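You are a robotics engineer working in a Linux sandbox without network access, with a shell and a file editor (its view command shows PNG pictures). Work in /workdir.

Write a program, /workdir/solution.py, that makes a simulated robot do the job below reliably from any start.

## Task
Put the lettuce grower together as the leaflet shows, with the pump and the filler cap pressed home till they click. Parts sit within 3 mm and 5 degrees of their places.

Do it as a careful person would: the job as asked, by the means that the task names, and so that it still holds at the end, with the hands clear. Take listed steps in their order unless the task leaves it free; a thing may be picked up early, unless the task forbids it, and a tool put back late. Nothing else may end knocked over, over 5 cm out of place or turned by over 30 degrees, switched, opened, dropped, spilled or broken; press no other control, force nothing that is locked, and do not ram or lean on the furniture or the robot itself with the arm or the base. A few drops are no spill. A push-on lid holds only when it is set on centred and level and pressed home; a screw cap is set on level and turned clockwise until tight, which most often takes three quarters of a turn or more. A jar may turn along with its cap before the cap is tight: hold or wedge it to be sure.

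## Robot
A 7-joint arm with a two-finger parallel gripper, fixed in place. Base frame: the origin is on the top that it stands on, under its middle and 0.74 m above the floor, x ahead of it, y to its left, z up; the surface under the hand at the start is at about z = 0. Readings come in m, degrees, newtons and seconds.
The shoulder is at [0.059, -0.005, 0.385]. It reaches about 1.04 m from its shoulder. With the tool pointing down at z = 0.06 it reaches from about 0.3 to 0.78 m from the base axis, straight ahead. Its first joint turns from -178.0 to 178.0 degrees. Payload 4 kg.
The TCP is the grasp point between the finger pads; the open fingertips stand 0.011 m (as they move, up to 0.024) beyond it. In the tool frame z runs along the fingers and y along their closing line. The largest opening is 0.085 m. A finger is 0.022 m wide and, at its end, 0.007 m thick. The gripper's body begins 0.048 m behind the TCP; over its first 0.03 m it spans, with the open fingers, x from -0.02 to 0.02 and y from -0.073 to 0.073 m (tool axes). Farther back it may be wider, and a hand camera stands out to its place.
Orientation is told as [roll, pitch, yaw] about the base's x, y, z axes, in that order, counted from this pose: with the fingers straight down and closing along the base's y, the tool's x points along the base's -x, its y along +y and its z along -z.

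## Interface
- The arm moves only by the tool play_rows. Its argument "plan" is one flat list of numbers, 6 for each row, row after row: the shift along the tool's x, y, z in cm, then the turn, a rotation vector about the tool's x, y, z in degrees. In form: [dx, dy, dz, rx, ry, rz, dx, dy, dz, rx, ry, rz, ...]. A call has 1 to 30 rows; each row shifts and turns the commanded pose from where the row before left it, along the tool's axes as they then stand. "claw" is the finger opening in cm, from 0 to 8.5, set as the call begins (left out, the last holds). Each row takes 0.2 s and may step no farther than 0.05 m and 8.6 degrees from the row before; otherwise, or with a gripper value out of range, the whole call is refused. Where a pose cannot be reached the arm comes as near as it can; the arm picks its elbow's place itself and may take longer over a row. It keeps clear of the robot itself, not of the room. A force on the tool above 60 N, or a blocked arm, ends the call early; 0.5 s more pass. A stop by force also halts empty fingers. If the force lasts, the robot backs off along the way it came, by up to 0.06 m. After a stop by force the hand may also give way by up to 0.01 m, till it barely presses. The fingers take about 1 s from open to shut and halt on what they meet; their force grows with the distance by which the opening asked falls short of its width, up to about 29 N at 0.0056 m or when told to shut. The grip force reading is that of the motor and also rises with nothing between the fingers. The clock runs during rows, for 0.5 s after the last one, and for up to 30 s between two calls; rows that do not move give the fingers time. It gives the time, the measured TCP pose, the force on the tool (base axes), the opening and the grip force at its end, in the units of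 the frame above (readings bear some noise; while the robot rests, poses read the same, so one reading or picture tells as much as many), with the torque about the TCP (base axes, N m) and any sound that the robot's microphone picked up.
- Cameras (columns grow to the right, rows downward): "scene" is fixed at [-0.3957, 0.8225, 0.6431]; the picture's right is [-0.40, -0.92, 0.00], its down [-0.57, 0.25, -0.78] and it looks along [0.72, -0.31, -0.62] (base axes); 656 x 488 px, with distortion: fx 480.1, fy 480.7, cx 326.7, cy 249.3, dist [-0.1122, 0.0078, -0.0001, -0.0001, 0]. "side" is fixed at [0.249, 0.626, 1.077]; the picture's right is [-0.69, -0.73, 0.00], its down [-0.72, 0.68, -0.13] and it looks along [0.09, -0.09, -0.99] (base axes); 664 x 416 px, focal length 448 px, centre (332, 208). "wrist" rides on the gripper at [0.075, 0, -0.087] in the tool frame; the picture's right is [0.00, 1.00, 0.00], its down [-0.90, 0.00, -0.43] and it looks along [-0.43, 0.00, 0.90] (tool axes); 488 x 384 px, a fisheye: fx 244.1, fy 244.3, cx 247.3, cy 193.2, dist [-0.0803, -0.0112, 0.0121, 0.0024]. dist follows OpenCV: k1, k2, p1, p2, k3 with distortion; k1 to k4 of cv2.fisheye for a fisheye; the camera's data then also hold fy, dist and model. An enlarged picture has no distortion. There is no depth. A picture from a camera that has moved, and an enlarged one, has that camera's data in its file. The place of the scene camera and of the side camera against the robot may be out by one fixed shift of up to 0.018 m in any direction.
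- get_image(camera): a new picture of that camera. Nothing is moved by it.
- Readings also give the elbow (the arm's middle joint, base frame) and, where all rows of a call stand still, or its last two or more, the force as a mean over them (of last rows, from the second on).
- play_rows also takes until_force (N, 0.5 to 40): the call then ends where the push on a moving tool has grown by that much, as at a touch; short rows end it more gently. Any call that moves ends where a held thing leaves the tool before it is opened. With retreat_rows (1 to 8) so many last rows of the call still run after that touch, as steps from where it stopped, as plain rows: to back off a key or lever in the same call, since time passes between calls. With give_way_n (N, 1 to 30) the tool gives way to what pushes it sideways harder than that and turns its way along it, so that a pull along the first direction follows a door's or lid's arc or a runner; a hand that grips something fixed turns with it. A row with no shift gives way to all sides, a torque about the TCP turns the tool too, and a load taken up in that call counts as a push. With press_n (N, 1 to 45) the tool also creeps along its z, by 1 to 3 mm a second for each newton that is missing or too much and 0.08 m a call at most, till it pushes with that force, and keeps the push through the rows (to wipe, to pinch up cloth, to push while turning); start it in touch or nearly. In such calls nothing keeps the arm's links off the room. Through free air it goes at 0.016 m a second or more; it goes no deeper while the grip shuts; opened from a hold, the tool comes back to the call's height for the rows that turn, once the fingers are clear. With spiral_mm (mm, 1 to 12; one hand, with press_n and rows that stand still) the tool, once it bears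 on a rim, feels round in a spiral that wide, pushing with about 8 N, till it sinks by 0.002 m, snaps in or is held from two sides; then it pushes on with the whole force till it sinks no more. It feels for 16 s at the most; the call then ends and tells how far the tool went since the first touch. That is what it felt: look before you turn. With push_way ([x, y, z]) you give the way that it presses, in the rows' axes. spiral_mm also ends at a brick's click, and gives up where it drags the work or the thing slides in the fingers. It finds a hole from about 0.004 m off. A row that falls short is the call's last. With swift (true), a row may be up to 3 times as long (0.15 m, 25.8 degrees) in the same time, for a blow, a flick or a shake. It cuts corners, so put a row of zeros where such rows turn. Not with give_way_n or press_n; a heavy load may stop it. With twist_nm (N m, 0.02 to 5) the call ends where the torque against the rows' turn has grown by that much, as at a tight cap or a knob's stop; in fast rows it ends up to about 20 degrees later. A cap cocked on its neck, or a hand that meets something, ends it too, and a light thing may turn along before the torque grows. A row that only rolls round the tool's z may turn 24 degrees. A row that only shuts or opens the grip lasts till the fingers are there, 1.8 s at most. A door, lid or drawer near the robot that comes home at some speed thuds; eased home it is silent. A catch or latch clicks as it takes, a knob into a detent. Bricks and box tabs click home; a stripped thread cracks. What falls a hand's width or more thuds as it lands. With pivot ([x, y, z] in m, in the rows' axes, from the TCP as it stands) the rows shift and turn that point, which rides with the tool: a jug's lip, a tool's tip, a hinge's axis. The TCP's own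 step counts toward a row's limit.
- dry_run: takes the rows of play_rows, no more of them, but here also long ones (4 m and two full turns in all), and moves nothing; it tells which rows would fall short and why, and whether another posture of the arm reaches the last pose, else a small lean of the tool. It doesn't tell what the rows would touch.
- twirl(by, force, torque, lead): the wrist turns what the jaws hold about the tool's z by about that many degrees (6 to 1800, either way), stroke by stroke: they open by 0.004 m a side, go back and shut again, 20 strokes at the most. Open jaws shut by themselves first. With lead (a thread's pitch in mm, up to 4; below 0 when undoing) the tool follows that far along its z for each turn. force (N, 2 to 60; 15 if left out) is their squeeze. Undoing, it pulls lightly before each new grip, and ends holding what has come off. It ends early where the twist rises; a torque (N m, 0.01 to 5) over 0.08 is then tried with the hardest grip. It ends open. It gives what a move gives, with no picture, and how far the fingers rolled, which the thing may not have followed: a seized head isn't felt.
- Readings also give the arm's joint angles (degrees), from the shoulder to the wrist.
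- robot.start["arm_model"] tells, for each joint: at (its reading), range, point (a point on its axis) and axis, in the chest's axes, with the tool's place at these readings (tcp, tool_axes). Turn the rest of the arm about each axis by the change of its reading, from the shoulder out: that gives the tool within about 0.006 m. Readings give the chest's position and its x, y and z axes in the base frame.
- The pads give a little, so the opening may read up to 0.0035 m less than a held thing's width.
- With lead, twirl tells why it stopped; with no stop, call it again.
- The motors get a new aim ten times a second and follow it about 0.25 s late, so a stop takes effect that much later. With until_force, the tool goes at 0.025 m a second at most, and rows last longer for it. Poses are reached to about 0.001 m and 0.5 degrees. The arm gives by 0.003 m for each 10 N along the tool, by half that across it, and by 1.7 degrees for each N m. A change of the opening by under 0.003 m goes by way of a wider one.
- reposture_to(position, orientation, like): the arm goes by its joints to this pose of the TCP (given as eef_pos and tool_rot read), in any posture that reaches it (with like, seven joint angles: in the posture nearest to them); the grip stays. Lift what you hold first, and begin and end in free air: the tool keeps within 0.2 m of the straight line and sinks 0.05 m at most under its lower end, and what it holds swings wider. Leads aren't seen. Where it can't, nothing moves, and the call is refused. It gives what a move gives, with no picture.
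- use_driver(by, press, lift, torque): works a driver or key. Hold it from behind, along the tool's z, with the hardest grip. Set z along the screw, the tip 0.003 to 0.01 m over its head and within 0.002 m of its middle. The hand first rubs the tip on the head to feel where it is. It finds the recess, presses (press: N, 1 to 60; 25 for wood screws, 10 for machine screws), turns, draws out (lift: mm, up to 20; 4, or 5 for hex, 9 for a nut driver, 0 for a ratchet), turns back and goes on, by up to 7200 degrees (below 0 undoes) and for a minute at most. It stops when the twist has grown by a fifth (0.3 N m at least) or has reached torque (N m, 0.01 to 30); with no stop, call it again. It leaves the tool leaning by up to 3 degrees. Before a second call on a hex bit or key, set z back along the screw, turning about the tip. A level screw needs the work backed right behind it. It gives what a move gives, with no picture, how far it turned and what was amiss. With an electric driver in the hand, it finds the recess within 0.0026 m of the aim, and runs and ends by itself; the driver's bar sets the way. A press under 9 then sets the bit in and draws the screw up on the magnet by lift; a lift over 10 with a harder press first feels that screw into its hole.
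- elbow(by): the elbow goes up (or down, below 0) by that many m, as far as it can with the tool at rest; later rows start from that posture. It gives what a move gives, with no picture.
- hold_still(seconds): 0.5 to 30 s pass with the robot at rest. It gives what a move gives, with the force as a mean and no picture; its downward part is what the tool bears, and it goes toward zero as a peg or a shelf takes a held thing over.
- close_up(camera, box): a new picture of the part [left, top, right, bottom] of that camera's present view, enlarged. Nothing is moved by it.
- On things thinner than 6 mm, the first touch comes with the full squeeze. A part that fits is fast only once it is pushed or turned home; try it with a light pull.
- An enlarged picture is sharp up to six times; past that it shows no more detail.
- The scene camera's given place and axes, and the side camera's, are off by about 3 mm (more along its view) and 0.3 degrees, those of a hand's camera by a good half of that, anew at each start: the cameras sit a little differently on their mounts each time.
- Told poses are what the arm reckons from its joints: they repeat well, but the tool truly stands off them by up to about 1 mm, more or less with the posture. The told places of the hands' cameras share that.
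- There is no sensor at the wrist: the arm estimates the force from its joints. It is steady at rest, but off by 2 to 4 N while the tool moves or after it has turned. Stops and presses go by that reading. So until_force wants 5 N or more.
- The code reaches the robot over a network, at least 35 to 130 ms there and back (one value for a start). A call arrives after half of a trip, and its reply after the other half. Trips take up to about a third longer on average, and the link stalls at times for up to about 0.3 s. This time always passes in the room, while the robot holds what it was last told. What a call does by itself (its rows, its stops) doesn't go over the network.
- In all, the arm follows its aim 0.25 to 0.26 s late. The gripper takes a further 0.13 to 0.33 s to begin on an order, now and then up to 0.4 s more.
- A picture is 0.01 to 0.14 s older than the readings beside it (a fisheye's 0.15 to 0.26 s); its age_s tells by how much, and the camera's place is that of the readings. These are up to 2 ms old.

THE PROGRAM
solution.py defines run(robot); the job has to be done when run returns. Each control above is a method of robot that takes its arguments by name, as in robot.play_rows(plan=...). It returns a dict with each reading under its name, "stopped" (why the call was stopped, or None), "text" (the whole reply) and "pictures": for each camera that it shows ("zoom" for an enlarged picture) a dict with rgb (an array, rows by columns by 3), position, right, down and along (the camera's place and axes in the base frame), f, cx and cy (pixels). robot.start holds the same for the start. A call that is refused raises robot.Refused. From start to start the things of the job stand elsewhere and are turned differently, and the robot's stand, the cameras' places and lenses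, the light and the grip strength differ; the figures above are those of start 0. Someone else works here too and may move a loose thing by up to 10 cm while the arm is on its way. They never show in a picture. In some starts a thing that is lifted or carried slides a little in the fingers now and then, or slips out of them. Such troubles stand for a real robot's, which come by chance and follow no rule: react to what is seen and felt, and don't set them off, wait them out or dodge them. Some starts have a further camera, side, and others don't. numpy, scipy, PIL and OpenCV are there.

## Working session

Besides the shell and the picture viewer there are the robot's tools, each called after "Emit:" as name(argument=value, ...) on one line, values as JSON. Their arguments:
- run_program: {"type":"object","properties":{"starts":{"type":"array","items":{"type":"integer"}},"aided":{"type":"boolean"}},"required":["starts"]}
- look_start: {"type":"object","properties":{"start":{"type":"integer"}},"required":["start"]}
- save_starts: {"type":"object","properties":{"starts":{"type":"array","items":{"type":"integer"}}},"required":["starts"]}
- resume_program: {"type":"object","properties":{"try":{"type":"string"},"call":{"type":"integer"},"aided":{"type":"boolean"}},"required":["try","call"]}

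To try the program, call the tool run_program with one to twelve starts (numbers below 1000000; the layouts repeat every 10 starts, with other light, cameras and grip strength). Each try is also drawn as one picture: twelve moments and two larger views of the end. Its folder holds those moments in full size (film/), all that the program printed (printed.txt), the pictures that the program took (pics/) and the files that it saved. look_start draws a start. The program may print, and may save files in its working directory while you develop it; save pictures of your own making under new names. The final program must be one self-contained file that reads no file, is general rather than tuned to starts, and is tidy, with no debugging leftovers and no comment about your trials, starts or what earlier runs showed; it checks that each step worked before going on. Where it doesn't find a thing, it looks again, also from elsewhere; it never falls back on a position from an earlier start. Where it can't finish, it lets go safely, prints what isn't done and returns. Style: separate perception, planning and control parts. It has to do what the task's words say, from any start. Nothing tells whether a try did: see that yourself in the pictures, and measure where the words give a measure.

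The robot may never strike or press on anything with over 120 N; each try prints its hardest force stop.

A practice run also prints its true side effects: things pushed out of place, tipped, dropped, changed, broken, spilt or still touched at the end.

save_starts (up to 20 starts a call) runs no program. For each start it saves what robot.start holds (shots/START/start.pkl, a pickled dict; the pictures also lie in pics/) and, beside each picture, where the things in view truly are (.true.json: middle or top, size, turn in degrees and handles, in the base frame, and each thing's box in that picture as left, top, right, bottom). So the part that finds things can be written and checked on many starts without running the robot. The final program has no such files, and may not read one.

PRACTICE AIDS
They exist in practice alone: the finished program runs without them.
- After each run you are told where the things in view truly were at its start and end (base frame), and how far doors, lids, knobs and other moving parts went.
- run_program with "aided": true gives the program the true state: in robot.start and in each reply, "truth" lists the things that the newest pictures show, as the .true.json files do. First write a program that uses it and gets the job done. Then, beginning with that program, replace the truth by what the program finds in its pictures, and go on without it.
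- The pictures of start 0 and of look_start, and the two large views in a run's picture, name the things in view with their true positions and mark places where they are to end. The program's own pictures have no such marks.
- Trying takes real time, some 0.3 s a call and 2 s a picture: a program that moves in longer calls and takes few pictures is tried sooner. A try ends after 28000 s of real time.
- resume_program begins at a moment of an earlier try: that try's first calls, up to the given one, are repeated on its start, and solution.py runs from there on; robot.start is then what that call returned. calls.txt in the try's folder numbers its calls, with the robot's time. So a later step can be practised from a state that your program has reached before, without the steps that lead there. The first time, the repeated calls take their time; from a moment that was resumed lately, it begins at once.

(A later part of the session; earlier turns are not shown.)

Emit:
run_program(starts=[41143,42144,43145,44146,45147,46148,47149,48150,49151,50152,51153,52154])

```text
start 41143: the program ran to its end; ended at 559 s after 324 calls; force stops 0; side effects: none; picture: runs/065_start41143/film.png
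truly, at the start (base frame, m): grow deck middle [0.138, 0.298, 0.027], turned -90.0 degrees; net basket middle [0.572, 0.203, 0.04], turned -180.0 degrees; seed pod middle [0.567, 0.293, 0.043], turned -180.0 degrees; clear dome middle [0.452, 0.403, 0.031], turned -180.0 degrees; net basket middle [0.652, 0.203, 0.04], turned -180.0 degrees; seed pod middle [0.647, 0.293, 0.043], turned -180.0 degrees; clear dome middle [0.537, 0.403, 0.031], turned -180.0 degrees; net basket middle [0.732, 0.203, 0.04], turned -180.0 degrees; seed pod middle [0.727, 0.293, 0.043], turned -180.0 degrees; clear dome middle [0.622, 0.403, 0.031], turned -180.0 degrees; lamp post middle [0.737, 0.403, 0.122], turned -180.0 degrees; lamp hood middle [-0.012, 0.303, 0.024], turned -90.0 degrees; water pump middle [0.267, 0.398, 0.036], turned -180.0 degrees; filler cap middle [0.347, 0.398, 0.02], turned -180.0 degrees; grower tank middle [0.372, 0.245, 0.051], turned -180.0 degrees; grower board middle [0.362, 0.303, 0.019], turned -180.0 degrees
truly, at the end (base frame, m): grow deck middle [0.372, 0.259, 0.097], turned 180.0 degrees; net basket middle [0.331, 0.259, 0.082], turned 180.0 degrees; seed pod middle [0.331, 0.259, 0.089], turned 180.0 degrees; clear dome middle [0.331, 0.259, 0.116], turned 180.0 degrees; net basket middle [0.401, 0.258, 0.082], turned -180.0 degrees; seed pod middle [0.401, 0.259, 0.089], turned 180.0 degrees; clear dome middle [0.402, 0.258, 0.116], turned 180.0 degrees; net basket middle [0.47, 0.259, 0.082], turned 180.0 degrees; seed pod middle [0.47, 0.258, 0.089], turned 179.0 degrees; clear dome middle [0.471, 0.259, 0.116], turned 180.0 degrees; lamp post middle [0.372, 0.185, 0.142], turned 180.0 degrees; lamp hood middle [0.372, 0.23, 0.242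], turned 180.0 degrees; water pump middle [0.274, 0.258, 0.044], turned -179.0 degrees; filler cap middle [0.267, 0.259, 0.102], turned 180.0 degrees; grower tank middle [0.372, 0.245, 0.051], turned 180.0 degrees; grower board middle [0.362, 0.303, 0.019], turned -180.0 degrees
The grower is put together.

start 42144: the program ran to its end; ended at 526 s after 311 calls; force stops 0; side effects: none; picture: runs/065_start42144/film.png
truly, at the start (base frame, m): grow deck middle [0.138, 0.298, 0.027], turned -90.0 degrees; net basket middle [0.572, 0.203, 0.04], turned -180.0 degrees; seed pod middle [0.567, 0.293, 0.043], turned -180.0 degrees; clear dome middle [0.452, 0.403, 0.031], turned -180.0 degrees; net basket middle [0.652, 0.203, 0.04], turned -180.0 degrees; seed pod middle [0.647, 0.293, 0.043], turned -180.0 degrees; clear dome middle [0.537, 0.403, 0.031], turned -180.0 degrees; net basket middle [0.732, 0.203, 0.04], turned -180.0 degrees; seed pod middle [0.727, 0.293, 0.043], turned -180.0 degrees; clear dome middle [0.622, 0.403, 0.031], turned -180.0 degrees; lamp post middle [0.737, 0.403, 0.122], turned -180.0 degrees; lamp hood middle [-0.012, 0.303, 0.024], turned -90.0 degrees; water pump middle [0.267, 0.398, 0.036], turned -180.0 degrees; filler cap middle [0.347, 0.398, 0.02], turned -180.0 degrees; grower leaflet middle [0.444, -0.053, 0.133], turned -174.0 degrees; grower tank middle [0.372, 0.245, 0.051], turned -180.0 degrees
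truly, at the end (base frame, m): grow deck middle [0.372, 0.258, 0.097], turned -180.0 degrees; net basket middle [0.329, 0.259, 0.082], turned -180.0 degrees; seed pod middle [0.33, 0.259, 0.089], turned 180.0 degrees; clear dome middle [0.33, 0.258, 0.116], turned 180.0 degrees; net basket middle [0.4, 0.259, 0.082], turned -180.0 degrees; seed pod middle [0.401, 0.259, 0.089], turned -179.0 degrees; clear dome middle [0.4, 0.259, 0.116], turned -180.0 degrees; net basket middle [0.47, 0.259, 0.082], turned -180.0 degrees; seed pod middle [0.469, 0.26, 0.089], turned 179.0 degrees; clear dome middle [0.471, 0.259, 0.116], turned -180.0 degrees; lamp post middle [0.371, 0.184, 0.142], turned -180.0 degrees; lamp hood middle [0.371, 0.229, 0.242], turned -180.0 degrees; water pump middle [0.274, 0.258, 0.044], turned -180.0 degrees; filler cap middle [0.267, 0.258, 0.102], turned -180.0 degrees; grower tank middle [0.372, 0.245, 0.051], turned -180.0 degrees; grower board middle [0.362, 0.303, 0.019], turned -180.0 degrees
The grower is put together.

start 43145: the program ran to its end; ended at 526 s after 320 calls; force stops 0; side effects: none; picture: runs/065_start43145/film.png
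truly, at the start (base frame, m): grow deck middle [0.138, 0.298, 0.027], turned -90.0 degrees; net basket middle [0.572, 0.203, 0.04], turned -180.0 degrees; seed pod middle [0.567, 0.293, 0.043], turned -180.0 degrees; clear dome middle [0.452, 0.403, 0.031], turned -180.0 degrees; net basket middle [0.652, 0.203, 0.04], turned -180.0 degrees; seed pod middle [0.647, 0.293, 0.043], turned -180.0 degrees; clear dome middle [0.537, 0.403, 0.031], turned -180.0 degrees; net basket middle [0.732, 0.203, 0.04], turned -180.0 degrees; seed pod middle [0.727, 0.293, 0.043], turned -180.0 degrees; clear dome middle [0.622, 0.403, 0.031], turned -180.0 degrees; lamp post middle [0.737, 0.403, 0.122], turned -180.0 degrees; lamp hood middle [-0.011, 0.303, 0.024], turned -90.0 degrees; water pump middle [0.267, 0.398, 0.036], turned -180.0 degrees; filler cap middle [0.347, 0.398, 0.02], turned -180.0 degrees; grower tank middle [0.372, 0.245, 0.051], turned -180.0 degrees; grower leaflet middle [0.463, -0.058, 0.133], turned 177.0 degrees
truly, at the end (base frame, m): grow deck middle [0.372, 0.258, 0.097], turned -180.0 degrees; net basket middle [0.331, 0.258, 0.082], turned 180.0 degrees; seed pod middle [0.331, 0.258, 0.089], turned -179.0 degrees; clear dome middle [0.331, 0.259, 0.116], turned 180.0 degrees; net basket middle [0.401, 0.259, 0.082], turned -180.0 degrees; seed pod middle [0.401, 0.26, 0.089], turned 180.0 degrees; clear dome middle [0.401, 0.259, 0.116], turned -180.0 degrees; net basket middle [0.471, 0.259, 0.082], turned 180.0 degrees; seed pod middle [0.472, 0.26, 0.089], turned -180.0 degrees; clear dome middle [0.471, 0.259, 0.116], turned 180.0 degrees; lamp post middle [0.372, 0.184, 0.142], turned 180.0 degrees; lamp hood middle [0.373, 0.229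, 0.242], turned 180.0 degrees; water pump middle [0.274, 0.258, 0.044], turned -158.0 degrees; filler cap middle [0.267, 0.258, 0.102], turned -180.0 degrees; grower tank middle [0.372, 0.245, 0.051], turned 180.0 degrees; grower board middle [0.362, 0.303, 0.019], turned -180.0 degrees
The grower is put together.

start 44146: the program ran to its end; ended at 533 s after 324 calls; force stops 0; side effects: none; picture: runs/065_start44146/film.png
truly, at the start (base frame, m): grow deck middle [0.138, 0.298, 0.027], turned -90.0 degrees; net basket middle [0.572, 0.203, 0.04], turned -180.0 degrees; seed pod middle [0.567, 0.293, 0.043], turned -180.0 degrees; clear dome middle [0.452, 0.403, 0.031], turned -180.0 degrees; net basket middle [0.652, 0.203, 0.04], turned -180.0 degrees; seed pod middle [0.647, 0.293, 0.043], turned -180.0 degrees; clear dome middle [0.537, 0.403, 0.031], turned -180.0 degrees; net basket middle [0.732, 0.203, 0.04], turned -180.0 degrees; seed pod middle [0.727, 0.293, 0.043], turned -180.0 degrees; clear dome middle [0.622, 0.403, 0.031], turned -180.0 degrees; lamp post middle [0.737, 0.403, 0.122], turned -180.0 degrees; lamp hood middle [-0.011, 0.303, 0.024], turned -90.0 degrees; water pump middle [0.267, 0.398, 0.036], turned -180.0 degrees; filler cap middle [0.347, 0.398, 0.02], turned -180.0 degrees; grower tank middle [0.372, 0.245, 0.051], turned -180.0 degrees; grower board middle [0.362, 0.303, 0.019], turned -180.0 degrees
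truly, at the end (base frame, m): grow deck middle [0.372, 0.258, 0.097], turned 180.0 degrees; net basket middle [0.33, 0.258, 0.082], turned 180.0 degrees; seed pod middle [0.329, 0.257, 0.089], turned 169.0 degrees; clear dome middle [0.33, 0.258, 0.116], turned 180.0 degrees; net basket middle [0.4, 0.259, 0.082], turned -179.0 degrees; seed pod middle [0.4, 0.259, 0.089], turned -180.0 degrees; clear dome middle [0.401, 0.259, 0.116], turned -179.0 degrees; net basket middle [0.469, 0.258, 0.082], turned -170.0 degrees; seed pod middle [0.468, 0.259, 0.089], turned -166.0 degrees; clear dome middle [0.47, 0.258, 0.116], turned -171.0 degrees; lamp post middle [0.372, 0.184, 0.142], turned -180.0 degrees; lamp hood middle [0.373, 0.229, 0.242], turned -180.0 degrees; water pump middle [0.274, 0.258, 0.044], turned -179.0 degrees; filler cap middle [0.267, 0.258, 0.102], turned -180.0 degrees; grower tank middle [0.372, 0.245, 0.051], turned -180.0 degrees; grower board middle [0.362, 0.303, 0.019], turned -180.0 degrees
The grower is put together.

start 45147: the program ran to its end; ended at 565 s after 329 calls; force stops 0; side effects: none; picture: runs/065_start45147/film.png
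truly, at the start (base frame, m): grow deck middle [0.138, 0.298, 0.027], turned -90.0 degrees; net basket middle [0.572, 0.203, 0.04], turned -180.0 degrees; seed pod middle [0.567, 0.293, 0.043], turned -180.0 degrees; clear dome middle [0.452, 0.403, 0.031], turned -180.0 degrees; net basket middle [0.652, 0.203, 0.04], turned -180.0 degrees; seed pod middle [0.647, 0.293, 0.043], turned -180.0 degrees; clear dome middle [0.537, 0.403, 0.031], turned -180.0 degrees; net basket middle [0.732, 0.203, 0.04], turned -180.0 degrees; seed pod middle [0.727, 0.293, 0.043], turned -180.0 degrees; clear dome middle [0.622, 0.403, 0.031], turned -180.0 degrees; lamp post middle [0.737, 0.403, 0.122], turned -180.0 degrees; lamp hood middle [-0.012, 0.303, 0.024], turned -90.0 degrees; water pump middle [0.267, 0.398, 0.036], turned -180.0 degrees; filler cap middle [0.347, 0.398, 0.02], turned -180.0 degrees; grower tank middle [0.372, 0.245, 0.051], turned -180.0 degrees; grower board middle [0.362, 0.303, 0.019], turned -180.0 degrees
truly, at the end (base frame, m): grow deck middle [0.372, 0.258, 0.097], turned 180.0 degrees; net basket middle [0.33, 0.259, 0.082], turned 180.0 degrees; seed pod middle [0.33, 0.259, 0.089], turned 180.0 degrees; clear dome middle [0.33, 0.259, 0.116], turned 179.0 degrees; net basket middle [0.399, 0.258, 0.082], turned -180.0 degrees; seed pod middle [0.399, 0.257, 0.089], turned -180.0 degrees; clear dome middle [0.4, 0.258, 0.116], turned -180.0 degrees; net basket middle [0.47, 0.259, 0.082], turned -180.0 degrees; seed pod middle [0.47, 0.259, 0.089], turned 180.0 degrees; clear dome middle [0.471, 0.259, 0.116], turned 180.0 degrees; lamp post middle [0.372, 0.184, 0.142], turned -180.0 degrees; lamp hood middle [0.372, 0.23, 0.242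], turned -180.0 degrees; water pump middle [0.274, 0.258, 0.044], turned -180.0 degrees; filler cap middle [0.267, 0.259, 0.102], turned -180.0 degrees; grower tank middle [0.372, 0.245, 0.051], turned -180.0 degrees; grower board middle [0.362, 0.303, 0.019], turned -180.0 degrees
The grower is put together.

start 46148: the program ran to its end; ended at 598 s after 349 calls; force stops 0; side effects: none; picture: runs/065_start46148/film.png
truly, at the start (base frame, m): grow deck middle [0.138, 0.298, 0.027], turned -90.0 degrees; net basket middle [0.572, 0.203, 0.04], turned -180.0 degrees; seed pod middle [0.567, 0.293, 0.043], turned -180.0 degrees; clear dome middle [0.452, 0.403, 0.031], turned -180.0 degrees; net basket middle [0.652, 0.203, 0.04], turned -180.0 degrees; seed pod middle [0.647, 0.293, 0.043], turned -180.0 degrees; clear dome middle [0.537, 0.403, 0.031], turned -180.0 degrees; net basket middle [0.732, 0.203, 0.04], turned -180.0 degrees; seed pod middle [0.727, 0.293, 0.043], turned -180.0 degrees; clear dome middle [0.622, 0.403, 0.031], turned -180.0 degrees; lamp post middle [0.737, 0.403, 0.122], turned -180.0 degrees; lamp hood middle [-0.012, 0.303, 0.024], turned -90.0 degrees; water pump middle [0.267, 0.398, 0.036], turned -180.0 degrees; filler cap middle [0.347, 0.398, 0.02], turned -180.0 degrees; grower leaflet middle [0.465, -0.037, 0.133], turned -171.0 degrees; grower tank middle [0.372, 0.245, 0.051], turned -180.0 degrees
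truly, at the end (base frame, m): grow deck middle [0.372, 0.258, 0.097], turned -180.0 degrees; net basket middle [0.33, 0.258, 0.082], turned 180.0 degrees; seed pod middle [0.329, 0.257, 0.089], turned 180.0 degrees; clear dome middle [0.33, 0.259, 0.116], turned -180.0 degrees; net basket middle [0.401, 0.258, 0.082], turned -180.0 degrees; seed pod middle [0.4, 0.258, 0.089], turned 180.0 degrees; clear dome middle [0.401, 0.258, 0.116], turned -180.0 degrees; net basket middle [0.47, 0.259, 0.082], turned 172.0 degrees; seed pod middle [0.469, 0.258, 0.089], turned -179.0 degrees; clear dome middle [0.471, 0.259, 0.116], turned -180.0 degrees; lamp post middle [0.372, 0.184, 0.142], turned -180.0 degrees; lamp hood middle [0.372, 0.229, 0.242], turned -180.0 degrees; water pump middle [0.274, 0.258, 0.044], turned -180.0 degrees; filler cap middle [0.267, 0.258, 0.102], turned -180.0 degrees; grower tank middle [0.372, 0.245, 0.051], turned -180.0 degrees; grower board middle [0.362, 0.303, 0.019], turned -180.0 degrees
Setback with the basket: the basket has left the fingers
The grower is put together.

start 47149: the program ran to its end; ended at 521 s after 322 calls; force stops 0; side effects: none; picture: runs/065_start47149/film.png
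truly, at the start (base frame, m): grow deck middle [0.088, 0.448, 0.027], turned -90.0 degrees; net basket middle [0.522, 0.353, 0.04], turned -180.0 degrees; seed pod middle [0.517, 0.443, 0.043], turned -180.0 degrees; clear dome middle [0.402, 0.553, 0.031], turned -180.0 degrees; net basket middle [0.602, 0.353, 0.04], turned -180.0 degrees; seed pod middle [0.597, 0.443, 0.043], turned -180.0 degrees; clear dome middle [0.487, 0.553, 0.031], turned -180.0 degrees; net basket middle [0.682, 0.353, 0.04], turned -180.0 degrees; seed pod middle [0.677, 0.443, 0.043], turned -180.0 degrees; clear dome middle [0.572, 0.553, 0.031], turned -180.0 degrees; lamp post middle [0.687, 0.553, 0.122], turned -180.0 degrees; lamp hood middle [-0.062, 0.453, 0.024], turned -90.0 degrees; water pump middle [0.217, 0.548, 0.036], turned -180.0 degrees; filler cap middle [0.297, 0.548, 0.02], turned -180.0 degrees; grower leaflet middle [0.388, 0.099, 0.133], turned 173.0 degrees; grower tank middle [0.322, 0.395, 0.051], turned -180.0 degrees
truly, at the end (base frame, m): grow deck middle [0.322, 0.408, 0.097], turned -180.0 degrees; net basket middle [0.279, 0.408, 0.082], turned 180.0 degrees; seed pod middle [0.278, 0.408, 0.089], turned 180.0 degrees; clear dome middle [0.28, 0.407, 0.116], turned 180.0 degrees; net basket middle [0.35, 0.408, 0.082], turned -177.0 degrees; seed pod middle [0.35, 0.408, 0.089], turned -180.0 degrees; clear dome middle [0.35, 0.408, 0.116], turned -179.0 degrees; net basket middle [0.42, 0.408, 0.082], turned -180.0 degrees; seed pod middle [0.419, 0.407, 0.089], turned -180.0 degrees; clear dome middle [0.421, 0.407, 0.116], turned -179.0 degrees; lamp post middle [0.322, 0.334, 0.142], turned -180.0 degrees; lamp hood middle [0.321, 0.379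, 0.242], turned -180.0 degrees; water pump middle [0.223, 0.408, 0.044], turned -180.0 degrees; filler cap middle [0.217, 0.407, 0.102], turned -180.0 degrees; grower tank middle [0.321, 0.395, 0.051], turned -180.0 degrees; grower board middle [0.312, 0.453, 0.019], turned -180.0 degrees
The grower is put together.

start 48150: the program ran to its end; ended at 555 s after 346 calls; force stops 0; side effects: none; picture: runs/065_start48150/film.png
truly, at the start (base frame, m): grow deck middle [0.088, 0.448, 0.027], turned -90.0 degrees; net basket middle [0.522, 0.353, 0.04], turned -180.0 degrees; seed pod middle [0.517, 0.443, 0.043], turned -180.0 degrees; clear dome middle [0.402, 0.553, 0.031], turned -180.0 degrees; net basket middle [0.602, 0.353, 0.04], turned -180.0 degrees; seed pod middle [0.597, 0.443, 0.043], turned -180.0 degrees; clear dome middle [0.487, 0.553, 0.031], turned -180.0 degrees; net basket middle [0.682, 0.353, 0.04], turned -180.0 degrees; seed pod middle [0.677, 0.443, 0.043], turned -180.0 degrees; clear dome middle [0.572, 0.553, 0.031], turned -180.0 degrees; lamp post middle [0.687, 0.553, 0.122], turned -180.0 degrees; lamp hood middle [-0.062, 0.453, 0.024], turned -90.0 degrees; water pump middle [0.217, 0.548, 0.036], turned -180.0 degrees; filler cap middle [0.297, 0.548, 0.02], turned -180.0 degrees; grower tank middle [0.322, 0.395, 0.051], turned -180.0 degrees; grower board middle [0.312, 0.453, 0.019], turned -180.0 degrees
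truly, at the end (base frame, m): grow deck middle [0.322, 0.408, 0.097], turned -180.0 degrees; net basket middle [0.281, 0.408, 0.082], turned -179.0 degrees; seed pod middle [0.28, 0.409, 0.089], turned 180.0 degrees; clear dome middle [0.28, 0.408, 0.116], turned -179.0 degrees; net basket middle [0.35, 0.408, 0.082], turned -180.0 degrees; seed pod middle [0.349, 0.408, 0.089], turned -180.0 degrees; clear dome middle [0.35, 0.408, 0.116], turned -180.0 degrees; net basket middle [0.42, 0.408, 0.082], turned -179.0 degrees; seed pod middle [0.42, 0.407, 0.089], turned -179.0 degrees; clear dome middle [0.42, 0.408, 0.116], turned -179.0 degrees; lamp post middle [0.323, 0.334, 0.142], turned -180.0 degrees; lamp hood middle [0.324, 0.379, 0.242], turned -180.0 degrees; water pump middle [0.224, 0.408, 0.044], turned -179.0 degrees; filler cap middle [0.217, 0.408, 0.102], turned 176.0 degrees; grower tank middle [0.322, 0.395, 0.051], turned -180.0 degrees; grower board middle [0.312, 0.453, 0.019], turned -180.0 degrees
The grower is put together.

start 49151: the program ran to its end; ended at 619 s after 331 calls; force stops 0; side effects: none; picture: runs/065_start49151/film.png
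truly, at the start (base frame, m): grow deck middle [0.138, 0.298, 0.027], turned -90.0 degrees; net basket middle [0.572, 0.203, 0.04], turned -180.0 degrees; seed pod middle [0.567, 0.293, 0.043], turned -180.0 degrees; clear dome middle [0.452, 0.403, 0.031], turned -180.0 degrees; net basket middle [0.652, 0.203, 0.04], turned -180.0 degrees; seed pod middle [0.647, 0.293, 0.043], turned -180.0 degrees; clear dome middle [0.537, 0.403, 0.031], turned -180.0 degrees; net basket middle [0.732, 0.203, 0.04], turned -180.0 degrees; seed pod middle [0.727, 0.293, 0.043], turned -180.0 degrees; clear dome middle [0.622, 0.403, 0.031], turned -180.0 degrees; lamp post middle [0.737, 0.403, 0.122], turned -180.0 degrees; lamp hood middle [-0.012, 0.303, 0.024], turned -90.0 degrees; water pump middle [0.267, 0.398, 0.036], turned -180.0 degrees; filler cap middle [0.347, 0.398, 0.02], turned -180.0 degrees; grower leaflet middle [0.454, -0.032, 0.133], turned 166.0 degrees; grower tank middle [0.372, 0.245, 0.051], turned -180.0 degrees
truly, at the end (base frame, m): grow deck middle [0.372, 0.258, 0.097], turned -180.0 degrees; net basket middle [0.331, 0.258, 0.082], turned 180.0 degrees; seed pod middle [0.331, 0.258, 0.089], turned -180.0 degrees; clear dome middle [0.331, 0.259, 0.116], turned -180.0 degrees; net basket middle [0.401, 0.259, 0.082], turned 180.0 degrees; seed pod middle [0.402, 0.26, 0.089], turned 179.0 degrees; clear dome middle [0.401, 0.259, 0.116], turned 180.0 degrees; net basket middle [0.471, 0.259, 0.082], turned 172.0 degrees; seed pod middle [0.47, 0.259, 0.089], turned -180.0 degrees; clear dome middle [0.472, 0.259, 0.116], turned 180.0 degrees; lamp post middle [0.372, 0.184, 0.142], turned -180.0 degrees; lamp hood middle [0.372, 0.23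, 0.242], turned 180.0 degrees; water pump middle [0.274, 0.258, 0.044], turned -179.0 degrees; filler cap middle [0.267, 0.258, 0.102], turned 180.0 degrees; grower tank middle [0.372, 0.245, 0.051], turned -180.0 degrees; grower board middle [0.362, 0.303, 0.019], turned -180.0 degrees
Setback with the post: no grip on the post is free and within reach
The grower is put together.

start 50152: the program ran to its end; ended at 533 s after 328 calls; force stops 0; side effects: none; picture: runs/065_start50152/film.png
truly, at the start (base frame, m): grow deck middle [0.088, 0.448, 0.027], turned -90.0 degrees; net basket middle [0.522, 0.353, 0.04], turned -180.0 degrees; seed pod middle [0.517, 0.443, 0.043], turned -180.0 degrees; clear dome middle [0.402, 0.553, 0.031], turned -180.0 degrees; net basket middle [0.602, 0.353, 0.04], turned -180.0 degrees; seed pod middle [0.597, 0.443, 0.043], turned -180.0 degrees; clear dome middle [0.487, 0.553, 0.031], turned -180.0 degrees; net basket middle [0.682, 0.353, 0.04], turned -180.0 degrees; seed pod middle [0.677, 0.443, 0.043], turned -180.0 degrees; clear dome middle [0.572, 0.553, 0.031], turned -180.0 degrees; lamp post middle [0.687, 0.553, 0.122], turned -180.0 degrees; lamp hood middle [-0.062, 0.453, 0.024], turned -90.0 degrees; water pump middle [0.217, 0.548, 0.036], turned -180.0 degrees; filler cap middle [0.297, 0.548, 0.02], turned -180.0 degrees; grower tank middle [0.322, 0.395, 0.051], turned -180.0 degrees; grower board middle [0.312, 0.453, 0.019], turned -180.0 degrees
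truly, at the end (base frame, m): grow deck middle [0.322, 0.409, 0.097], turned 180.0 degrees; net basket middle [0.28, 0.408, 0.082], turned 179.0 degrees; seed pod middle [0.279, 0.408, 0.089], turned 178.0 degrees; clear dome middle [0.28, 0.408, 0.116], turned 179.0 degrees; net basket middle [0.351, 0.409, 0.082], turned 180.0 degrees; seed pod middle [0.351, 0.41, 0.089], turned 180.0 degrees; clear dome middle [0.351, 0.409, 0.116], turned 180.0 degrees; net basket middle [0.419, 0.409, 0.082], turned 180.0 degrees; seed pod middle [0.419, 0.409, 0.089], turned 180.0 degrees; clear dome middle [0.419, 0.409, 0.116], turned 180.0 degrees; lamp post middle [0.322, 0.335, 0.142], turned 180.0 degrees; lamp hood middle [0.322, 0.38, 0.242], turned 180.0 degrees; water pump middle [0.224, 0.408, 0.044], turned 180.0 degrees; filler cap middle [0.217, 0.409, 0.102], turned 180.0 degrees; grower tank middle [0.322, 0.395, 0.051], turned 180.0 degrees; grower board middle [0.312, 0.453, 0.019], turned -180.0 degrees
The grower is put together.

start 51153: the program ran to its end; ended at 575 s after 348 calls; force stops 0; side effects: none; picture: runs/065_start51153/film.png
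truly, at the start (base frame, m): grow deck middle [0.138, 0.298, 0.027], turned -90.0 degrees; net basket middle [0.572, 0.203, 0.04], turned -180.0 degrees; seed pod middle [0.567, 0.293, 0.043], turned -180.0 degrees; clear dome middle [0.452, 0.403, 0.031], turned -180.0 degrees; net basket middle [0.652, 0.203, 0.04], turned -180.0 degrees; seed pod middle [0.647, 0.293, 0.043], turned -180.0 degrees; clear dome middle [0.537, 0.403, 0.031], turned -180.0 degrees; net basket middle [0.732, 0.203, 0.04], turned -180.0 degrees; seed pod middle [0.727, 0.293, 0.043], turned -180.0 degrees; clear dome middle [0.622, 0.403, 0.031], turned -180.0 degrees; lamp post middle [0.737, 0.403, 0.122], turned -180.0 degrees; lamp hood middle [-0.012, 0.303, 0.024], turned -90.0 degrees; water pump middle [0.267, 0.398, 0.036], turned -180.0 degrees; filler cap middle [0.347, 0.398, 0.02], turned -180.0 degrees; grower leaflet middle [0.457, -0.038, 0.133], turned 163.0 degrees; grower tank middle [0.372, 0.245, 0.051], turned -180.0 degrees
truly, at the end (base frame, m): grow deck middle [0.372, 0.258, 0.097], turned -180.0 degrees; net basket middle [0.33, 0.258, 0.082], turned -180.0 degrees; seed pod middle [0.329, 0.258, 0.089], turned -180.0 degrees; clear dome middle [0.331, 0.258, 0.116], turned -179.0 degrees; net basket middle [0.401, 0.258, 0.082], turned -180.0 degrees; seed pod middle [0.401, 0.257, 0.089], turned 180.0 degrees; clear dome middle [0.401, 0.258, 0.116], turned -180.0 degrees; net basket middle [0.47, 0.258, 0.082], turned 180.0 degrees; seed pod middle [0.47, 0.258, 0.089], turned -180.0 degrees; clear dome middle [0.471, 0.258, 0.116], turned -180.0 degrees; lamp post middle [0.372, 0.184, 0.142], turned -180.0 degrees; lamp hood middle [0.373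, 0.229, 0.242], turned -180.0 degrees; water pump middle [0.274, 0.258, 0.044], turned 180.0 degrees; filler cap middle [0.267, 0.258, 0.102], turned 180.0 degrees; grower tank middle [0.372, 0.245, 0.051], turned -180.0 degrees; grower board middle [0.362, 0.303, 0.019], turned -180.0 degrees
Setback with the deck: the deck is not where it was
The grower is put together.

start 52154: the program ran to its end; ended at 527 s after 323 calls; force stops 0; side effects: none; picture: runs/065_start52154/film.png
truly, at the start (base frame, m): grow deck middle [0.138, 0.298, 0.027], turned -90.0 degrees; net basket middle [0.572, 0.203, 0.04], turned -180.0 degrees; seed pod middle [0.567, 0.293, 0.043], turned -180.0 degrees; clear dome middle [0.452, 0.403, 0.031], turned -180.0 degrees; net basket middle [0.652, 0.203, 0.04], turned -180.0 degrees; seed pod middle [0.647, 0.293, 0.043], turned -180.0 degrees; clear dome middle [0.537, 0.403, 0.031], turned -180.0 degrees; net basket middle [0.732, 0.203, 0.04], turned -180.0 degrees; seed pod middle [0.727, 0.293, 0.043], turned -180.0 degrees; clear dome middle [0.622, 0.403, 0.031], turned -180.0 degrees; lamp post middle [0.737, 0.403, 0.122], turned -180.0 degrees; lamp hood middle [-0.011, 0.303, 0.024], turned -90.0 degrees; water pump middle [0.267, 0.398, 0.036], turned -180.0 degrees; filler cap middle [0.347, 0.398, 0.02], turned -180.0 degrees; grower leaflet middle [0.444, -0.053, 0.133], turned -174.0 degrees; grower tank middle [0.372, 0.245, 0.051], turned -180.0 degrees
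truly, at the end (base frame, m): grow deck middle [0.372, 0.258, 0.097], turned 180.0 degrees; net basket middle [0.331, 0.258, 0.082], turned 179.0 degrees; seed pod middle [0.33, 0.259, 0.089], turned 179.0 degrees; clear dome middle [0.331, 0.258, 0.116], turned 179.0 degrees; net basket middle [0.4, 0.258, 0.082], turned 180.0 degrees; seed pod middle [0.4, 0.257, 0.089], turned -180.0 degrees; clear dome middle [0.401, 0.258, 0.116], turned 180.0 degrees; net basket middle [0.47, 0.258, 0.082], turned 180.0 degrees; seed pod middle [0.471, 0.258, 0.089], turned 180.0 degrees; clear dome middle [0.471, 0.258, 0.116], turned 180.0 degrees; lamp post middle [0.372, 0.184, 0.142], turned 180.0 degrees; lamp hood middle [0.372, 0.229, 0.242], turned 180.0 degrees; water pump middle [0.274, 0.258, 0.044], turned -179.0 degrees; filler cap middle [0.267, 0.258, 0.102], turned 180.0 degrees; grower tank middle [0.372, 0.245, 0.051], turned 180.0 degrees; grower board middle [0.362, 0.303, 0.019], turned -180.0 degrees
The grower is put together.
```

```bash
cd /workdir; cmp solution.py final_v6.py && echo "solution.py == final_v6.py"; ls runs/065_start49151 runs/065_start49151/film; ls runs/065_start49151/pics | wc -l; cat dev/plain.py; for d in runs/065_*; do echo $d $(grep -c -i "snap" $d/calls.txt); done; sed -n 1,6p runs/065_start49151/calls.txt | cut -c1-260
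```

```text
solution.py == final_v6.py
runs/065_start49151:
calls.txt
film
film.png
pics
printed.txt
solution.py

runs/065_start49151/film:
00_0s.png
01_42s.png
02_81s.png
03_106s.png
04_135s.png
05_173s.png
06_209s.png
07_262s.png
08_332s.png
09_419s.png
10_516s.png
11_619s.png
198
from lib import *
import glob
_R=np.stack([[0,1,0],[-0.90,0,-0.43],[-0.43,0,0.90]],1); _R=Rotation.from_matrix(_R).as_matrix()
CAM=Pose(_R,CAMERA_IN_HAND)
def pview(run,n,mount,width=85):
    f=glob.glob(f'/workdir/runs/{run}/pics/{n:03d}_wrist.json')[0]; p=json.load(open(f)); p['rgb']=cv2.imread(f[:-4]+'png')[...,::-1]
    told=Pose(np.stack([p['right'],p['down'],p['along']],1),1000*np.array(p['position']))
    return View(p,told@CAM.inverse(),width,mount)
def shots(run): return sorted(int(os.path.basename(f)[:3]) for f in glob.glob(f'/workdir/runs/{run}/pics/*_wrist.json'))[1:]
runs/065_start41143 0
runs/065_start42144 0
runs/065_start43145 0
runs/065_start44146 0
runs/065_start45147 0
runs/065_start46148 0
runs/065_start47149 0
runs/065_start48150 0
runs/065_start49151 0
runs/065_start50152 0
runs/065_start51153 0
runs/065_start52154 0
1 0.1 s get_image
2 8.1 s play_rows
3 8.3 s get_image
4 12.0 s play_rows
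5 12.2 s get_image
6 14.9 s play_rows
```

View /workdir/runs/065_start49151/film.png

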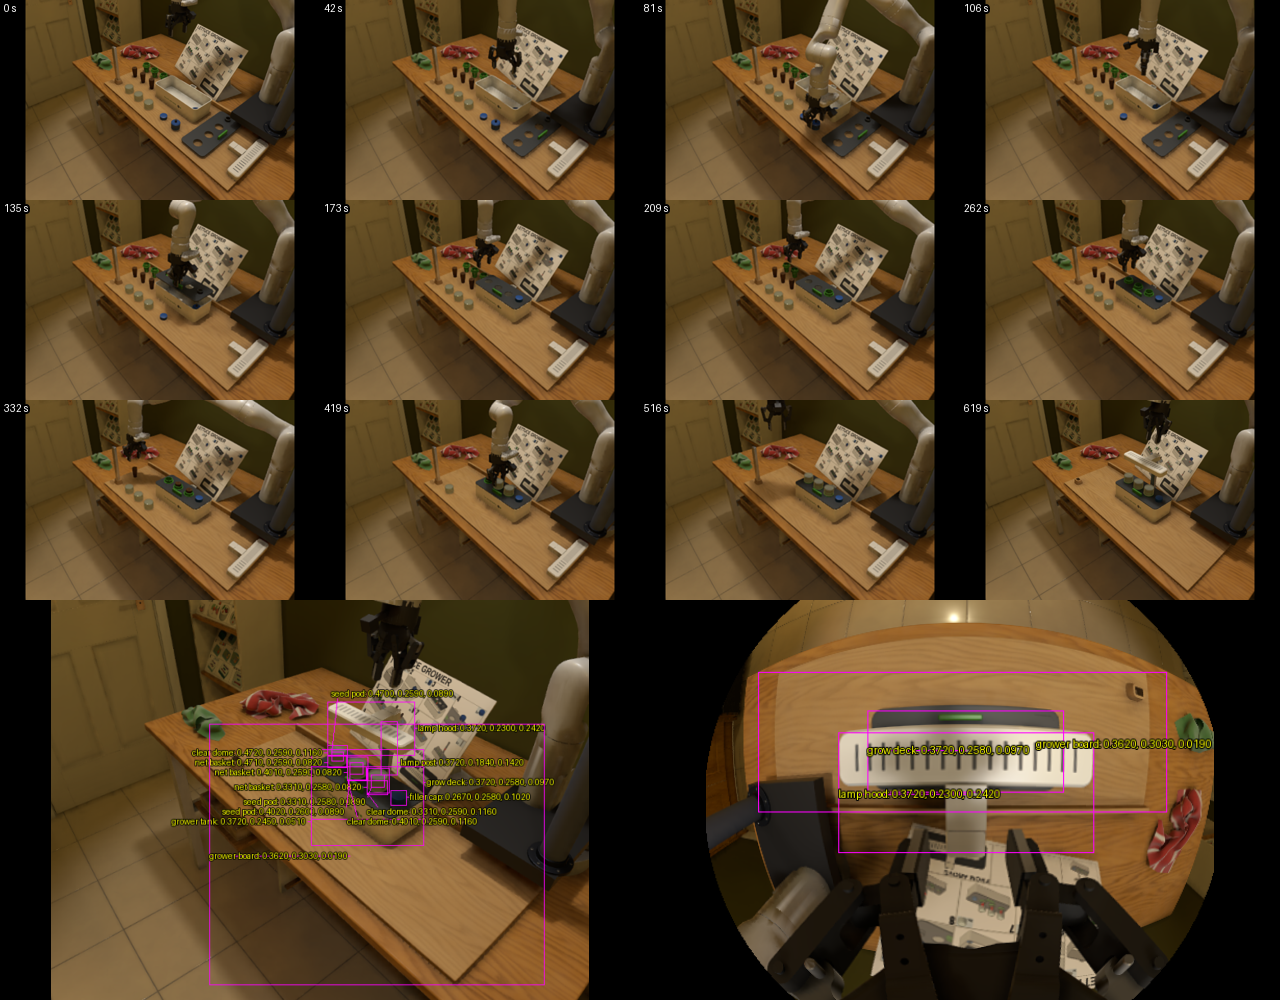

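```bash
cd /workdir; awk '$2>430 && $2<545' runs/065_start49151/calls.txt | tr '\n' ';' | cut -c1-2500; echo; grep -n "def plan_fetch" -B2 -A62 src/c_planning.py; grep -n "^def search" -A48 src/b_perception.py
```

```text
243 430.5 s play_rows;244 431.7 s play_rows;245 435.0 s play_rows;246 435.8 s play_rows;247 436.0 s get_image;248 438.2 s play_rows;249 442.4 s play_rows;250 442.6 s get_image;251 442.8 s close_up;252 444.2 s play_rows;253 445.4 s play_rows;254 446.7 s play_rows;255 450.3 s play_rows;256 451.5 s play_rows;257 452.9 s play_rows;258 453.1 s get_image;259 468.9 s play_rows;260 469.1 s get_image;261 471.2 s play_rows;262 471.3 s get_image;263 473.0 s play_rows;264 473.1 s get_image;265 474.6 s play_rows;266 474.8 s get_image;267 477.2 s play_rows;268 477.4 s get_image;269 480.9 s play_rows;270 481.0 s get_image;271 516.2 s play_rows;272 516.4 s get_image;273 523.4 s play_rows;274 523.5 s get_image;275 531.0 s reposture_to;276 531.8 s play_rows;277 535.0 s play_rows;278 535.2 s get_image;279 535.3 s close_up;280 536.8 s play_rows;281 536.9 s get_image;282 537.1 s close_up;283 538.5 s play_rows;284 539.9 s play_rows;285 541.3 s play_rows;286 542.5 s play_rows;

575-
576-
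577:def plan_fetch(kinematics, world, part, seat, joints, start, width):
578-    """How to fit a part; failing that, how to stand it or lay it more handily; or None.
579-
580-    Without a seat the part is only to be stood out of the way.
581-    """
582-    def options(tool):
583-        yield ways_to_fit(world, part, seat, tool) if seat else []
584-        yield ways_to_stand(world, part, tool)
585-        yield ways_to_lay(world, part, tool)
586-
587-    def leads_on(handling):
588-        rest = handling.rest
589-        stands = part.kind.stands(rest)
590-        if handling.fits or stands and not seat:
591-            return True
592-        key = (*rest.apply(part.kind.middle).round(-1), *rest.R[:, 2].round(1))
593-        if key not in verdicts and len(verdicts) < 25:
594-            before, part.pose = part.pose, rest
595-            verdicts[key] = any(any(within_reach(kinematics, part.kind, ways[:60]))
596-                                for ways in itertools.islice(options(handling.place), 2 - stands))
597-            part.pose = before
598-        return verdicts.get(key)
599-
600-    for ways in options(start):
601-        verdicts = {}
602-        ways = filter(leads_on, within_reach(kinematics, part.kind, ways))
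603-        plan = first_doable(kinematics, world, part, ways, joints, start, width)
604-        if plan:
605-            return plan
606-    return None
607-
608-
609-def plan_rise(kinematics, joints, start, body, obstacles):
610-    """Legs of a path up to cruising height, drawing the hand in where the arm is stretched."""
611-    for reach in (np.clip(radius(start.p), 380, 600), 470):
612-        trip = plan_route(kinematics, joints, start, station_near(start, reach), body, obstacles)
613-        if trip:
614-            return trip.legs
615-    exits = way_out(start, body, obstacles)
616-    return [[pose] for pose in (*exits[1:], exits[-1].moved(90 * UP), station_near(start, 470))]
617-
618-
619-def plan_swing(kinematics, joints, start, body, obstacles):
620-    """A trip round the base that takes the arm well clear of the mast; or None."""
621-    for turn in sorted(range(-50, 51, 10), key=abs):
622-        goal = start.nudged(Pose(p=SHOULDER), (0, 0, 0, 0, 0, turn))
623-        trip = plan_route(kinematics, joints, start, goal, body, obstacles)
624-        if trip and kinematics.leeway(trip.end_joints) > 10:
625-            return trip
626-    return None
627-
628-
629-def in_fingers(seen, grip):
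630-    """A part's pose in the tool once the pads have squared and centred it, from its pose before."""
631-    planned = grip.pose.inverse()
632-    pinch = grip.pose.apply(fingertip(grip.width) * UP)
633-    return planned.moved((seen.apply(pinch) - planned.apply(pinch)) * (1, 0, 1))
634-
635-
636-def as_it_settles(kind, seat):
637-    """A part's pose in its seat once it is let go: the hood sags a little on its post."""
638-    if kind is HOOD:
639-        return seat.nudged(seat @ Pose(p=(0, SOCKET_Y, 0)), (0, 0, 0, 3.5, 0, 0))
473:def search(kind, views, area, foot=BOARD_TOP, others=NO_BOXES):
474-    """Every sighting of a standing part of this kind in an area, best first."""
475-    candidates = upright_bar_candidates if kind.colour == "metal" else coloured_candidates
476-    sightings = [locate(kind, pose, views, turn=22 if kind is POST else 6, others=others)
477-                 for pose in candidates(kind, views, area, foot, others)]
478-    kept = []
479-    for sighting in sorted(sightings, key=lambda s: -s.weight * colour_share(kind, s.pose, views)):
480-        if all(sighting.pose.apart(k.pose)[0] > 1.5 * kind.size[1] for k in kept):
481-            kept.append(sighting)
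482-    return kept
483-
484-
485-def locate_post(pose, views, others):
486-    """Finds the post near a pose; where it does not stand, any of its sides may be up."""
487-    if pose.tilt < 1:
488-        return locate(POST, pose, views, others=others)
489-    spins = [rotation(spin * UP) for spin in (0, 90)]
490-    best = max((locate_freely(POST, pose @ Pose(spin), views, others) for spin in spins),
491-               key=lambda sighting: sighting.weight)
492-    level, middle = tipped(bearing(best.pose.R[:, 2]), 90), best.pose.apply(POST.middle)
493-    flat = max((locate(POST, POST.resting(level @ spin, np.append(middle[:2], BOARD_TOP)), views,
494-                       others=others) for spin in spins), key=lambda sighting: sighting.weight)
495-    return flat if abs(best.pose.tilt - 90) < 6 and flat.weight > best.weight - 0.15 else best
496-
497-
498-def find_post(views, floors, others):
499-    """Sightings of the post standing on a floor, lying or leaning, the best first."""
500-    found = [sighting for floor in floors[:-1]
501-             for sighting in search(POST, views, floor, floor.frame.p[2], others)[:1]]
502-    strip = replace(floors[-2], half_x=floors[-1].half_x)
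503-    found += [locate_post(pose, views, others)
504-              for pose in slanting_bar_candidates(views, strip, others)[:6] if pose.tilt > 5]
505-    return sorted((sighting for sighting in found if plausible(POST, sighting, views, others, 0.4)),
506-                  key=lambda sighting: -sighting.weight)
507-
508-
509-def resting_axes(kind, heading):
510-    """The ways in which a part may rest on a level; a long one runs along the heading."""
511-    if kind.period:
512-        return [tipped(heading + turn + flip, 0) for turn in (-3, 0, 3) for flip in (0, 180)]
513-    return [tipped(0, 0), tipped(0, 180), *(tipped(turn, kind.lying) for turn in range(0, 360, 15))]
514-
515-
516-def leaning_axes(kind, heading):
517-    """The ways in which a part may lean on something."""
518-    if kind.period:
519-        tips = [tilt * rotation(way * UP)[0] for tilt in (8, 16, 25) for way in range(0, 360, 45)]
520-        rolls = [(roll, 0, 0) for roll in (-55, -45, -35, 35, 45, 55)]
521-        return [axes @ rotation(turn) for axes in resting_axes(kind, heading)[2:4] for turn in tips + rolls]
```

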